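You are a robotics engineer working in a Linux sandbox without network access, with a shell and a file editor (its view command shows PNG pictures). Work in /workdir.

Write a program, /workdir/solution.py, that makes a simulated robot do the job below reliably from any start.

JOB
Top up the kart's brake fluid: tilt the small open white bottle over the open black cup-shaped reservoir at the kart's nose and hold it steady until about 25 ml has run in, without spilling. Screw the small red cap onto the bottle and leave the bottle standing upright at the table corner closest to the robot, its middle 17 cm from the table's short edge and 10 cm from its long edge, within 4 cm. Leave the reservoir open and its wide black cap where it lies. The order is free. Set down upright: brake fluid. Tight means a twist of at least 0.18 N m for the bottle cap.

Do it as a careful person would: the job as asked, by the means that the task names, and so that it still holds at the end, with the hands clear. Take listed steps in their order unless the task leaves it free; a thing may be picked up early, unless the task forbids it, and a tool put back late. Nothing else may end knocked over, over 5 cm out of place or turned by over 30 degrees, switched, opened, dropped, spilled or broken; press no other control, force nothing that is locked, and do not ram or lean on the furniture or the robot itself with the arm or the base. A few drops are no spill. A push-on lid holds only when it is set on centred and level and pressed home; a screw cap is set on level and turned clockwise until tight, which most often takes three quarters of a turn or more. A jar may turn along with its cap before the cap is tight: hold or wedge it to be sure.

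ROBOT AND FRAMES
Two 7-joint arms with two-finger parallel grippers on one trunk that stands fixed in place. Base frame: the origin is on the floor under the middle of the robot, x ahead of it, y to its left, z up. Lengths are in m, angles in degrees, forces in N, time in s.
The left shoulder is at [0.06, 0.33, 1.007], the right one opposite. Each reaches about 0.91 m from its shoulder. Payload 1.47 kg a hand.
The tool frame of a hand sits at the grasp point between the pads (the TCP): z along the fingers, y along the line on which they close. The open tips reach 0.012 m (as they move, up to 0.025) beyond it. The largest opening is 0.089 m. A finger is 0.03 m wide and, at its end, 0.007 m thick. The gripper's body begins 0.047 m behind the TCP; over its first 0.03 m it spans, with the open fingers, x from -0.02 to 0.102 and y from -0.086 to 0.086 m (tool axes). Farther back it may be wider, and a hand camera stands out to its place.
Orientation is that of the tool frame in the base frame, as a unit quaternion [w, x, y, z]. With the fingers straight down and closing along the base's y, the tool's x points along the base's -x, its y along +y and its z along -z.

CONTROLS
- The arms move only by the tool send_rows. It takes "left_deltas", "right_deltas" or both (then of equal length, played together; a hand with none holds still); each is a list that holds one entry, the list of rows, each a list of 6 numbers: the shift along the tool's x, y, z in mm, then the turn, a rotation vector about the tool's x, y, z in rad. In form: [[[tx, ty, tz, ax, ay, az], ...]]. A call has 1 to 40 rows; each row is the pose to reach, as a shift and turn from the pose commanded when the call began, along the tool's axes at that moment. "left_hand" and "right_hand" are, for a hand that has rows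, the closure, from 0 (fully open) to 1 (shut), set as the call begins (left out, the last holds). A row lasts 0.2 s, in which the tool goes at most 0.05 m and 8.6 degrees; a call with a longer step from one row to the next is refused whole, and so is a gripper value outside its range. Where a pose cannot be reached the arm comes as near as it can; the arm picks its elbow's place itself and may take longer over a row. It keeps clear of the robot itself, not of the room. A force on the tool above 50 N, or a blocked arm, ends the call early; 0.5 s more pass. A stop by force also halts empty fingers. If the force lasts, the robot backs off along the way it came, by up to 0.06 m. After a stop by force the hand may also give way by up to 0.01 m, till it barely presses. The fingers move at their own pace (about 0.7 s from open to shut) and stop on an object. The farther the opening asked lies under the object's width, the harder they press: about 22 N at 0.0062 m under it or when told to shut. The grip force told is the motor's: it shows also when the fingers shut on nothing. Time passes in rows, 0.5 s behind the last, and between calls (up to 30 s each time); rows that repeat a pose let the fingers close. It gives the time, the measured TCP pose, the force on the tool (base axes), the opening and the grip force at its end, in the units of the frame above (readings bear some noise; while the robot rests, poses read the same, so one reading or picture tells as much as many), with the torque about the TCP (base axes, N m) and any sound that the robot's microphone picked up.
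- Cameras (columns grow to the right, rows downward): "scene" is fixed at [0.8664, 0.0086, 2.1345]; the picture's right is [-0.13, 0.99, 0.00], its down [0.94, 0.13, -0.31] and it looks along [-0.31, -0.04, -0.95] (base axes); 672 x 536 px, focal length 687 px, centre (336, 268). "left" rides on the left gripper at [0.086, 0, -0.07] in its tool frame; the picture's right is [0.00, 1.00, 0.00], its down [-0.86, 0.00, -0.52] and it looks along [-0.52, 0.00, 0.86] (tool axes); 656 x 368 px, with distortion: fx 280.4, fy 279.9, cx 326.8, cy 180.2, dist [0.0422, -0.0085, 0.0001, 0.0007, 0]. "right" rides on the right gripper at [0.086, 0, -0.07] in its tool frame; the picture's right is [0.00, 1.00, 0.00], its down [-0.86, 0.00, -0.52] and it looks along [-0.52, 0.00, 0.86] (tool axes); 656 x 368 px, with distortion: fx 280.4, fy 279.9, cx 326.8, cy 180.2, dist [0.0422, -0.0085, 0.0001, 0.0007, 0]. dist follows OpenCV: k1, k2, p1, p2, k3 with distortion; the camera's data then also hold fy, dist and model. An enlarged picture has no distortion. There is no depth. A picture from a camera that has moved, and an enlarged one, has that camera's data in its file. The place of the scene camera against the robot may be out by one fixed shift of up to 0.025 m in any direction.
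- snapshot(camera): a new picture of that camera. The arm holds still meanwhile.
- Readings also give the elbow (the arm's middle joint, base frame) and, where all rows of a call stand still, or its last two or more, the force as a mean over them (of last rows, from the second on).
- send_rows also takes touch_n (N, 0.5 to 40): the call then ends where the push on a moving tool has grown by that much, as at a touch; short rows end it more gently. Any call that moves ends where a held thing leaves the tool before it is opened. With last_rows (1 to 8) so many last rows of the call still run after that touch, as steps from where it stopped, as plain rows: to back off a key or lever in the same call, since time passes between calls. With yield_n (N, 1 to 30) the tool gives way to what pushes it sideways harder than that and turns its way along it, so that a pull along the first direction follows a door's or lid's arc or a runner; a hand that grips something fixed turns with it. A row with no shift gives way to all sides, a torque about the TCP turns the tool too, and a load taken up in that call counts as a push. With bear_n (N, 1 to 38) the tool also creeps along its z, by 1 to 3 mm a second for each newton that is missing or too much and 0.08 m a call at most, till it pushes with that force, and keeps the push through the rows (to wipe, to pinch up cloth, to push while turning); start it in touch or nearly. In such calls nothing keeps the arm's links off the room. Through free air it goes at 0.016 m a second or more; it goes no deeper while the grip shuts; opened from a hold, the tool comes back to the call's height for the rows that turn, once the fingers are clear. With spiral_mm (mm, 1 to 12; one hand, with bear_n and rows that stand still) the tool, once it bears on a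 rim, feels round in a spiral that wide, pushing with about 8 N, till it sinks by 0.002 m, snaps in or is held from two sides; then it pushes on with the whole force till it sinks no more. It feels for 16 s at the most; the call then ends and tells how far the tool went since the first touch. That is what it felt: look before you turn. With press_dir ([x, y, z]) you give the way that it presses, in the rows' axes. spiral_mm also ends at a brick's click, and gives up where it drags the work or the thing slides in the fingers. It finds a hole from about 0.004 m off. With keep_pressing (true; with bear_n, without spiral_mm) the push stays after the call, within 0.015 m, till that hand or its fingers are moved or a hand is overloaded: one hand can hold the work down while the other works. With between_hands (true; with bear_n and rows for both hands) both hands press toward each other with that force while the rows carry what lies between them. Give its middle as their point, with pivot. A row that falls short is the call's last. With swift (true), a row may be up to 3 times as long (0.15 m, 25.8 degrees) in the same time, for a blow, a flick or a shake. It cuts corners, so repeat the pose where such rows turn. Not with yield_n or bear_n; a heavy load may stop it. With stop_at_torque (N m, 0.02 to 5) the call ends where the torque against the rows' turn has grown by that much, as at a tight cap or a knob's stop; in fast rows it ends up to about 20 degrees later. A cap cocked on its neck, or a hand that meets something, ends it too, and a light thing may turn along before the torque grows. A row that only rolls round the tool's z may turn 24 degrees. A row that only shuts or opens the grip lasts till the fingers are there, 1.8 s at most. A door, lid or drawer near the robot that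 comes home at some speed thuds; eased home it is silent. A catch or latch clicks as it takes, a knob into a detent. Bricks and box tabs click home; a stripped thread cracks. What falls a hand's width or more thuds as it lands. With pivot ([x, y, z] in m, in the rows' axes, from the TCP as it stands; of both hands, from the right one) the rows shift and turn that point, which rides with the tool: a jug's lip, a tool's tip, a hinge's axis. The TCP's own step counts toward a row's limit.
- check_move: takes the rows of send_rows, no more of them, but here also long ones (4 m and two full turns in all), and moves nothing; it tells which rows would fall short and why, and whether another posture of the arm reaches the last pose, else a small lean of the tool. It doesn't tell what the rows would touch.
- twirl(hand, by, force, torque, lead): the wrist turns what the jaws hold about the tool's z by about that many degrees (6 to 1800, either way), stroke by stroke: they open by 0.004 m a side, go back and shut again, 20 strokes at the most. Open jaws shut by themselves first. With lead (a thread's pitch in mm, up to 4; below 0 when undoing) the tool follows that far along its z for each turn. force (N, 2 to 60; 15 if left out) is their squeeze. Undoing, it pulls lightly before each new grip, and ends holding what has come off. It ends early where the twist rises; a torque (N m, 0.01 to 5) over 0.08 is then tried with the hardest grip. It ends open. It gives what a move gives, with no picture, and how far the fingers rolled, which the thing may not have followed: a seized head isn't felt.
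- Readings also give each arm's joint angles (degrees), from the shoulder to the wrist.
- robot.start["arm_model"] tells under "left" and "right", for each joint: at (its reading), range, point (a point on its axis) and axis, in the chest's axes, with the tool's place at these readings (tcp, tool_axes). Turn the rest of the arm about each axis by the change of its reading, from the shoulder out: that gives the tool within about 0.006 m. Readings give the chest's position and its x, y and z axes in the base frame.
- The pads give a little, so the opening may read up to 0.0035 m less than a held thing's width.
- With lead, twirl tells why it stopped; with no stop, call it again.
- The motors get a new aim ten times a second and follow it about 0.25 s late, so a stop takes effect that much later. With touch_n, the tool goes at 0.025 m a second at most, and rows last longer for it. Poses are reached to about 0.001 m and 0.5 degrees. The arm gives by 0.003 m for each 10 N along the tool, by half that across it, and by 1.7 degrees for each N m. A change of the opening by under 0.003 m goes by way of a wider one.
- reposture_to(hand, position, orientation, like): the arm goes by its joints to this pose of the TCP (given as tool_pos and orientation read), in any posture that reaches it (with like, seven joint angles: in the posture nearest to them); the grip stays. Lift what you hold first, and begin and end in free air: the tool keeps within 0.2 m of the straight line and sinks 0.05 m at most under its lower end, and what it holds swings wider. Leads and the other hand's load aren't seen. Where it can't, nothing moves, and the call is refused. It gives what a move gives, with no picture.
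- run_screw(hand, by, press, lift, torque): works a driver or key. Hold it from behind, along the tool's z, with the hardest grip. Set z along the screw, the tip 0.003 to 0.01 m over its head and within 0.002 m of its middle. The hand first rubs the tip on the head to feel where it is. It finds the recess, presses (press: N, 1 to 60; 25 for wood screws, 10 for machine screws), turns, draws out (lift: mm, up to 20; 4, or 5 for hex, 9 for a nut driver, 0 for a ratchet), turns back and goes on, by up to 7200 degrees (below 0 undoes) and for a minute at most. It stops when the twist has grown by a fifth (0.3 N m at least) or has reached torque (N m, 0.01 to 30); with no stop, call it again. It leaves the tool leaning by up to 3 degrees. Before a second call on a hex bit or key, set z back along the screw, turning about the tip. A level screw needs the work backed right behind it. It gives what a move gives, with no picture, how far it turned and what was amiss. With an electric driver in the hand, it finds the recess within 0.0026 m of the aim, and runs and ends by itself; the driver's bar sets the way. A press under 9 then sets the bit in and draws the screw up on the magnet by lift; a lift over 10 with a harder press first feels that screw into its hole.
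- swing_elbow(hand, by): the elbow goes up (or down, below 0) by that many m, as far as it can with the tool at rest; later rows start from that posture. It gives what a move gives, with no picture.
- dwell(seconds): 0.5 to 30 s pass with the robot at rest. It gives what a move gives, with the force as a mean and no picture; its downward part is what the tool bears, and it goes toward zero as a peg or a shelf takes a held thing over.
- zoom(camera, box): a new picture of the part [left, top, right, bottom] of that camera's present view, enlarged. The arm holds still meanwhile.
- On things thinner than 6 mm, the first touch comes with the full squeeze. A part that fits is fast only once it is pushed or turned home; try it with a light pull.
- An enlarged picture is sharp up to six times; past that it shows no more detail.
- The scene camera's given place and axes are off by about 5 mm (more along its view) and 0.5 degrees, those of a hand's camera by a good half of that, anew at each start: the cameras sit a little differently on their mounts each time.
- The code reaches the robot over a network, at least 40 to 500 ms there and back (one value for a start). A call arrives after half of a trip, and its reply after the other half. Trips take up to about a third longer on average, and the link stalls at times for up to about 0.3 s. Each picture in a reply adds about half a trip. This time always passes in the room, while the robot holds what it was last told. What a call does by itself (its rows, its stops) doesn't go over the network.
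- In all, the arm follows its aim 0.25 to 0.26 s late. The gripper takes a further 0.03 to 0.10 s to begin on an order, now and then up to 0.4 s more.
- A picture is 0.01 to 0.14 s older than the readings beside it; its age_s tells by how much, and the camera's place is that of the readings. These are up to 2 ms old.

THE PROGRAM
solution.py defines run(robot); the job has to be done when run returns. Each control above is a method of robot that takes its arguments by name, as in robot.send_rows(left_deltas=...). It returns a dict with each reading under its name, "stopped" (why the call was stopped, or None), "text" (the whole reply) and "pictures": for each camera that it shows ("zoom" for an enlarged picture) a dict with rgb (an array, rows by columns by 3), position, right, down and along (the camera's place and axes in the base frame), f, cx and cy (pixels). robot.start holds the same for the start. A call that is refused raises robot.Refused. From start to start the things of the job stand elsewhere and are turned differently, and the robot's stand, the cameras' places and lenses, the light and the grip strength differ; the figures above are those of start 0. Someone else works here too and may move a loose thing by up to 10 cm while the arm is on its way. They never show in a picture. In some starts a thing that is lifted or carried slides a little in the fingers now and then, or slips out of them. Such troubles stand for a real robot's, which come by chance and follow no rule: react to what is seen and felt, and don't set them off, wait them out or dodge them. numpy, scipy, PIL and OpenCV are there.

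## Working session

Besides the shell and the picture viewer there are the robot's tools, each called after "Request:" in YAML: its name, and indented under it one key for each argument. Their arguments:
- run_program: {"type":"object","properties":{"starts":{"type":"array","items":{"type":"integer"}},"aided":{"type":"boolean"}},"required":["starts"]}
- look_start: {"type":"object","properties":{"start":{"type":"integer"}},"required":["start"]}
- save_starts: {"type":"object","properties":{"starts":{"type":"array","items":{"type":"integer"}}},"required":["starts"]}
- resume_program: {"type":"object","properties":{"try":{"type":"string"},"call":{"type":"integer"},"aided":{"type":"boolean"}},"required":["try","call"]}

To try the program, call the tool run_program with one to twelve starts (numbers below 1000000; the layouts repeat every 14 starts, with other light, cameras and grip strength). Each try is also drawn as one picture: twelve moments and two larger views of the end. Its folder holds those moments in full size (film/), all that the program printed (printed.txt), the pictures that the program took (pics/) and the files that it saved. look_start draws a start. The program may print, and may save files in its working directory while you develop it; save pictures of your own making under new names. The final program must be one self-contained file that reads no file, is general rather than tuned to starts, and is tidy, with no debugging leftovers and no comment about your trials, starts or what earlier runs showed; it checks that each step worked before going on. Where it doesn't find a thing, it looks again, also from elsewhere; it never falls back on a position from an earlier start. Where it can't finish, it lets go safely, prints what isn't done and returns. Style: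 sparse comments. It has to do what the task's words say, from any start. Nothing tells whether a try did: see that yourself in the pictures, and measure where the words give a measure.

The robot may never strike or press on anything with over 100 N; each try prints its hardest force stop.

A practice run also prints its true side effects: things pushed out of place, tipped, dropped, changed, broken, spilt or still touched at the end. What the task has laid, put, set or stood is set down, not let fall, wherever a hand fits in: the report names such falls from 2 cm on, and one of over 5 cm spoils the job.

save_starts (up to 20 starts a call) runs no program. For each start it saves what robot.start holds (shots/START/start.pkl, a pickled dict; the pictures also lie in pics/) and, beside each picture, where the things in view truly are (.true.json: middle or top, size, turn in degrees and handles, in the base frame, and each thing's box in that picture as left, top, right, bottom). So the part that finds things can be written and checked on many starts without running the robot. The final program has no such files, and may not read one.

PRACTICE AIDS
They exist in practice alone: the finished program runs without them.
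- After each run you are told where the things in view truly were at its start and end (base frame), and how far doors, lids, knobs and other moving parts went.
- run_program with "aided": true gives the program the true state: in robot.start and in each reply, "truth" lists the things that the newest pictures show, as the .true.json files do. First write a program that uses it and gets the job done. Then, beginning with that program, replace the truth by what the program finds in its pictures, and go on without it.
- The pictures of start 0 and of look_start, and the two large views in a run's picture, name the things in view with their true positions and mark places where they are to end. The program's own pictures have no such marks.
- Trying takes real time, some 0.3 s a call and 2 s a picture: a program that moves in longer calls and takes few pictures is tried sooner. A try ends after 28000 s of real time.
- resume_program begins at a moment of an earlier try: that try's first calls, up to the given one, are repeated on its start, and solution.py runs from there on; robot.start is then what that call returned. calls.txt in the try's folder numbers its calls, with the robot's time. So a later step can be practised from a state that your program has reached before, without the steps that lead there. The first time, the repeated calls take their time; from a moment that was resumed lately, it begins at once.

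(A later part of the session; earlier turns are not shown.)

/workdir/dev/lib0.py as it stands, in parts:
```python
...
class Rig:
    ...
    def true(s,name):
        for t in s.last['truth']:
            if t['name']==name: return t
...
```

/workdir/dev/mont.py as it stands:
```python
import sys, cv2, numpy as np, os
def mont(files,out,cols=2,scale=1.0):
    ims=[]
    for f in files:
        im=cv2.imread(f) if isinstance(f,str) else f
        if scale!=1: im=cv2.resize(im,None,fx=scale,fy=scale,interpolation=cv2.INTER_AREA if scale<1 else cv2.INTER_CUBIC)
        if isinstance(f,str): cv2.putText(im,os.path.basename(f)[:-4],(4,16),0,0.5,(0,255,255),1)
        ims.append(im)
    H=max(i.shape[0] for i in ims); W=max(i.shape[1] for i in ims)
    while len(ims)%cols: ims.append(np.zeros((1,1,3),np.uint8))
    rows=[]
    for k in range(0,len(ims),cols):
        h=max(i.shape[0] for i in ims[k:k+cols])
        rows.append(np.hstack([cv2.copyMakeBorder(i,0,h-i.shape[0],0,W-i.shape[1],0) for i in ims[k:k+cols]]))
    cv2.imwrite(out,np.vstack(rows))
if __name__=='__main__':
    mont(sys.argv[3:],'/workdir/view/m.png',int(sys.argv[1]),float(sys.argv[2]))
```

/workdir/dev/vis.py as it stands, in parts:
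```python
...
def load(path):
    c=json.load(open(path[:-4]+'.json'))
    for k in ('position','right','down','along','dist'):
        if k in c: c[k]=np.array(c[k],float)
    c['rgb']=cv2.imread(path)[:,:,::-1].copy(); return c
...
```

```bash
cd /workdir && for d in runs/00[6-9]* runs/010*; do echo $d; ls $d/pics | grep png | tr '\n' ' '; echo; done; python3 - <<'E'
import pickle
s=pickle.load(open('/workdir/shots/1/start.pkl','rb'))
print(s['arm_model']['right']['range'], s['arm_model']['left']['range'])
import json
print(json.load(open('/workdir/shots/1/pics/000_scene.true.json')))
E
sed -n 1,200p runs/010_start0/printed.txt | cut -c1-220 | head -70
```

```text
runs/006_start0
039_scene.png 048_right.png 049_left.png 050_zoom.png 051_scene.png 053_zoom.png 056_zoom.png 057_left.png 059_zoom.png 063_zoom.png 067_zoom.png 071_zoom.png 075_zoom.png 079_zoom.png 083_zoom.png 086_zoom.png 087_left.png 089_zoom.png 092_zoom.png 093_left.png 099_zoom.png 
runs/007_start0
034_right.png 036_right.png 037_scene.png 040_right.png 043_right.png 052_left.png 055_right.png 056_left.png 058_right.png 059_left.png 060_scene.png 
runs/008_start0
040_right.png 041_scene.png 044_right.png 055_left.png 058_right.png 060_right.png 061_left.png 062_scene.png 
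runs/009_start0
064_left.png 066_left.png 069_left.png 073_left.png 074_right.png 
runs/010_start0
065_left.png 069_left.png 073_left.png 096_left.png 
[[-175.0, 175.0], [-116.0, 118.0], [-175.0, 175.0], [-3.0, 181.0], [-175.0, 175.0], [-95.0, 178.0], [-175.0, 175.0]] [[-175.0, 175.0], [-116.0, 118.0], [-175.0, 175.0], [-3.0, 181.0], [-175.0, 175.0], [-95.0, 178.0], [-175.0, 175.0]]
{'time_s': 0.0, 'things': [{'name': 'brake fluid bottle', 'centre': [0.601, -0.116, 0.98], 'size': [0.06, 0.059, 0.12], 'yaw': 147.0, 'tilt': 0, 'foot_top_z': [0.92, 1.04], 'box': [303, 308, 338, 347]}, {'name': 'brake fluid reservoir', 'centre': [0.63, 0.155, 1.152], 'size': [0.06, 0.06, 0.062], 'yaw': -45.0, 'tilt': 0, 'foot_top_z': [1.121, 1.183], 'box': [469, 327, 516, 370]}, {'name': 'build table front strip', 'top': [0.651, -0.368, 0.92], 'size': [0.6, 0.16], 'yaw': -45.0}, {'name': 'near front hub', 'centre': [0.708, -0.222, 1.09], 'handles': [[0.721, -0.262, 1.127]], 'moves': 'turns', 'axis': [-0.71, -0.71, 0.0], 'pivot': [0.709, -0.221, 1.09], 'now': -0.0, 'shut_open': [0.0, 360.0], 'box': [208, 344, 279, 405]}]}
1 t 85.3 right to [ 0.4715 -0.117   1.074 ] err [-1.2 -1.3  0.4] [ 0.08 -0.14 -0.13] q [13.8, -3.6, 13.0, 103.3, 0.8, 80.1, 56.8] el [0.0912, -0.3109, 1.302] F [-0.5, 0.9, -1.0] op 0.0346 21.8
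2 t 86.3 right to [ 0.4727 -0.1157  1.073 ] err [-1.3 -1.4  0.5] [ 0.08 -0.14 -0.13] q [13.9, -3.4, 13.1, 103.2, 0.7, 80.0, 56.9] el [0.0902, -0.3114, 1.3038] F [-0.4, -0.8, 0.3] op 0.0346 22.0
hover t 86.3 z [0.4714, -0.1171, 1.0735] J7 56.9 F [-0.4, -0.8, 0.3] T [-0.02, -0.04, 0.01] TL [-0.03, -0.03, 0.03] op 0.0346 0.0592 cap [0.471, -0.117, 1.054] 122.0 0 b 30.0
  STOP send_rows stopped in row 9 (right hand): the force on the tool changed by as much as was asked; the commanded pose now lies on the row's line, as far along as the tool got
4 t 89.3 right to [ 0.4727 -0.1157  1.045 ] err [-1.5 -1.2 11.5] [ 0.08 -0.14 -0.13] q [13.9, -3.4, 13.1, 106.0, 0.7, 77.2, 57.0] el [0.0903, -0.3124, 1.3014] F [-0.2, 0.0, 1.0] op 0.0346 21.6
touch t 89.3 z [0.4712, -0.1169, 1.0565] J7 57.0 F [-0.2, 0.0, 1.0] T [-0.01, 0.0, -0.01] TL [0.04, 0.04, -0.01] op 0.0346 0.0592 cap [0.471, -0.117, 1.037] 122.0 0 b 30.0
  TEXT send_rows ['the right tool went since the first touch: [-0.0015, 0.0001, 0.0001]']
spiral t 106.7 z [0.4697, -0.1167, 1.0565] J7 58.3 F [2.1, -3.5, 7.9] T [-0.13, 0.0, 0.02] TL [-0.12, -0.1, -0.01] op 0.0346 0.0592 cap [0.47, -0.117, 1.037] 121.0 0 b 30.0
ight_opening: 0.0346
right_grip_force: 21.9
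right_joint angles: [13.8, -3.8, 13.4, 106.4, 0.5, 77.0, 58.3]
right_elbow: [0.0875, -0.3106, 1.3026]
right joints allow a turn about the tool's z of: [110.0, -230.0]
the right tool went since the first touch: [-0.0015, 0.0001, 0.0001]
chest position: [-0.0003, -0.0001, 1.0069]
chest axes: [[1.0, 0.0, 0.0001], [0.0, 1.0, 0.0001], [-0.0001, -0.0001, 1.0]]
every row is in reach
s1 t 109.5 z [0.4694, -0.1158, 1.0553] J7 162.1 F [3.3, -3.7, 6.8] T [-0.12, 0.02, 0.06] TL [-0.07, -0.08, 0.01] op 0.0346 0.0592 cap [0.47, -0.116, 1.036] 17.0 0 b 30.0
8 t 111.5 right to [ 0.4697 -0.1167  1.0565] err [ 0.9  0.5 -1.2] [-0.    0.07  1.14] q [10.8, -3.6, 16.3, 106.3, 0.7, 77.0, 162.0] el [0.0871, -0.3122, 1.3047] F [0.5, 0.6, -0.1] op 0.0485 0.1
back t 115.3 z [0.4676, -0.1147, 1.0504] J7 -77.7 F [0.1, -0.3, 1.0] T [-0.02, -0.01, 0.0] TL [0.02, 0.05, 0.03] op 0.0485 0.0592 cap [0.471, -0.117, 1.036] 17.0 0 b 30.0
11 t 116.3 right to [ 0.4676 -0.1147  1.055 ] err [-2.7  1.9 -6.6] [0.07 0.39 1.17] q [17.3, -4.0, 10.5, 107.9, 0.6, 76.0, -77.2] el [0.0864, -0.3107, 1.3013] F [-0.3, 0.2, -1.0] op 0.0485 0.0
12 t 117.7 right to [ 0.4676 -0.1147  1.055 ] err [-1.1  1.5 -5.5] [0.18 0.16 1.01] q [17.3, -3.9, 10.5, 107.7, 0.6, 76.0, -77.2] el [0.0864, -0.3107, 1.3013] F [4.1, -0.5, 0.7] op 0.035 22.3
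grip t 117.7 z [0.4665, -0.1132, 1.0495] J7 -77.2 F [4.1, -0.5, 0.7] T [-0.02, -0.17, 0.04] TL [-0.02, -0.14, -0.03] op 0.035 0.0592 cap [0.468, -0.118, 1.036] 17.0 0 b 29.0
s2 t 119.1 z [0.4681, -0.1137, 1.0492] J7 -37.4 F [6.9, -1.1, 0.5] T [-0.05, -0.22, 0.02] TL [-0.02, -0.2, -0.03] op 0.035 0.0592 cap [0.466, -0.119, 1.035] -23.0 1 b 29.0
s2 t 120.6 z [0.4694, -0.1157, 1.0493] J7 2.8 F [7.9, -2.1, 0.9] T [-0.19, -0.39, 0.05] TL [0.03, -0.26, -0.02] op 0.035 0.0592 cap [0.465, -0.118, 1.035] -63.0 1 b 29.0
s2 t 122.1 z [0.4691, -0.1167, 1.0493] J7 42.8 F [7.5, -5.1, -0.3] T [-0.2, -0.26, 0.04] TL [-0.1, -0.11, -0.03] op 0.035 0.0587 cap [0.464, -0.116, 1.035] -103.0 2 b 29.0
  STOP send_rows stopped in row 3 (right hand): the torque grew by the amount asked; the commanded pose is now the measured one
s2 t 123.7 z [0.4677, -0.1162, 1.0495] J7 77.2 F [-2.2, 1.2, 0.2] T [0.12, 0.06, -0.14] TL [0.02, 0.16, 0.17] op 0.035 0.0583 cap [0.465, -0.112, 1.035] -137.0 4 b 25.0
fine t 124.9 z [0.4677, -0.1169, 1.0492] J7 80.3 F [-1.5, -0.7, 0.7] T [0.1, 0.07, 0.25] TL [-0.14, 0.1, -0.15] op 0.035 0.0577 cap [0.465, -0.113, 1.035] -140.0 4 b 23.0
fine t 126.1 z [0.4685, -0.1167, 1.049] J7 84.4 F [-2.4, -2.1, 0.7] T [0.03, 0.01, 0.22] TL [-0.11, 0.27, -0.25] op 0.035 0.0577 cap [0.466, -0.112, 1.035] -144.0 3 b 22.0
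fine t 127.4 z [0.4689, -0.1168, 1.049] J7 88.4 F [-1.7, -2.2, 0.1] T [0.11, -0.06, 0.33] TL [-0.18, 0.16, -0.32] op 0.035 0.0575 cap [0.467, -0.112, 1.035] -148.0 3 b 22.0
fine t 128.6 z [0.4684, -0.1171, 1.0489] J7 92.0 F [-3.0, 0.0, 0.5] T [0.06, -0.09, 0.34] TL [-0.07, 0.22, -0.33] op 0.035 0.0575 cap [0.466, -0.113, 1.035] -152.0 3 b 21.0
fine t 129.8 z [0.468, -0.117, 1.0489] J7 96.2 F [-2.7, -1.3, 0.1] T [0.09, -0.06, 0.3] TL [-0.16, 0.24, -0.36] op 0.035 0.0575 cap [0.466, -0.112, 1.035] -156.0 3 b 21.0
fine t 131.0 z [0.4683, -0.1179, 1.0491] J7 100.3 F [-2.7, -2.3, 0.5] T [0.0, 0.0, 0.31] TL [-0.23, 0.24, -0.36] op 0.035 0.0575 cap [0.467, -0.112, 1.035] -157.0 3 b 22.0
fine t 132.2 z [0.4681, -0.1182, 1.0491] J7 104.3 F [-2.9, -1.5, -1.4] T [0.05, -0.07, 0.32] TL [-0.18, 0.31, -0.32] op 0.0344 0.0575 cap [0.467, -0.112, 1.035] -157.0 3 b 21.0
fine t 133.4 z [0.4671, -0.1182, 1.049] J7 107.8 F [-2.1, -2.2, 0.1] T [0.0, -0.03, 0.61] TL [-0.22, 0.27, -0.57] op 0.0344 0.0579 cap [0.466, -0.112, 1.035] -158.0 3 b 21.0
```

```bash
cd /workdir && python3 dev/mont.py 2 1 runs/008_start0/pics/058_right.png runs/008_start0/pics/060_right.png runs/008_start0/pics/061_left.png runs/009_start0/pics/074_right.png runs/014_start1/pics/104_left.png runs/014_start1/pics/110_left.png
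```

```text
(no output)
```

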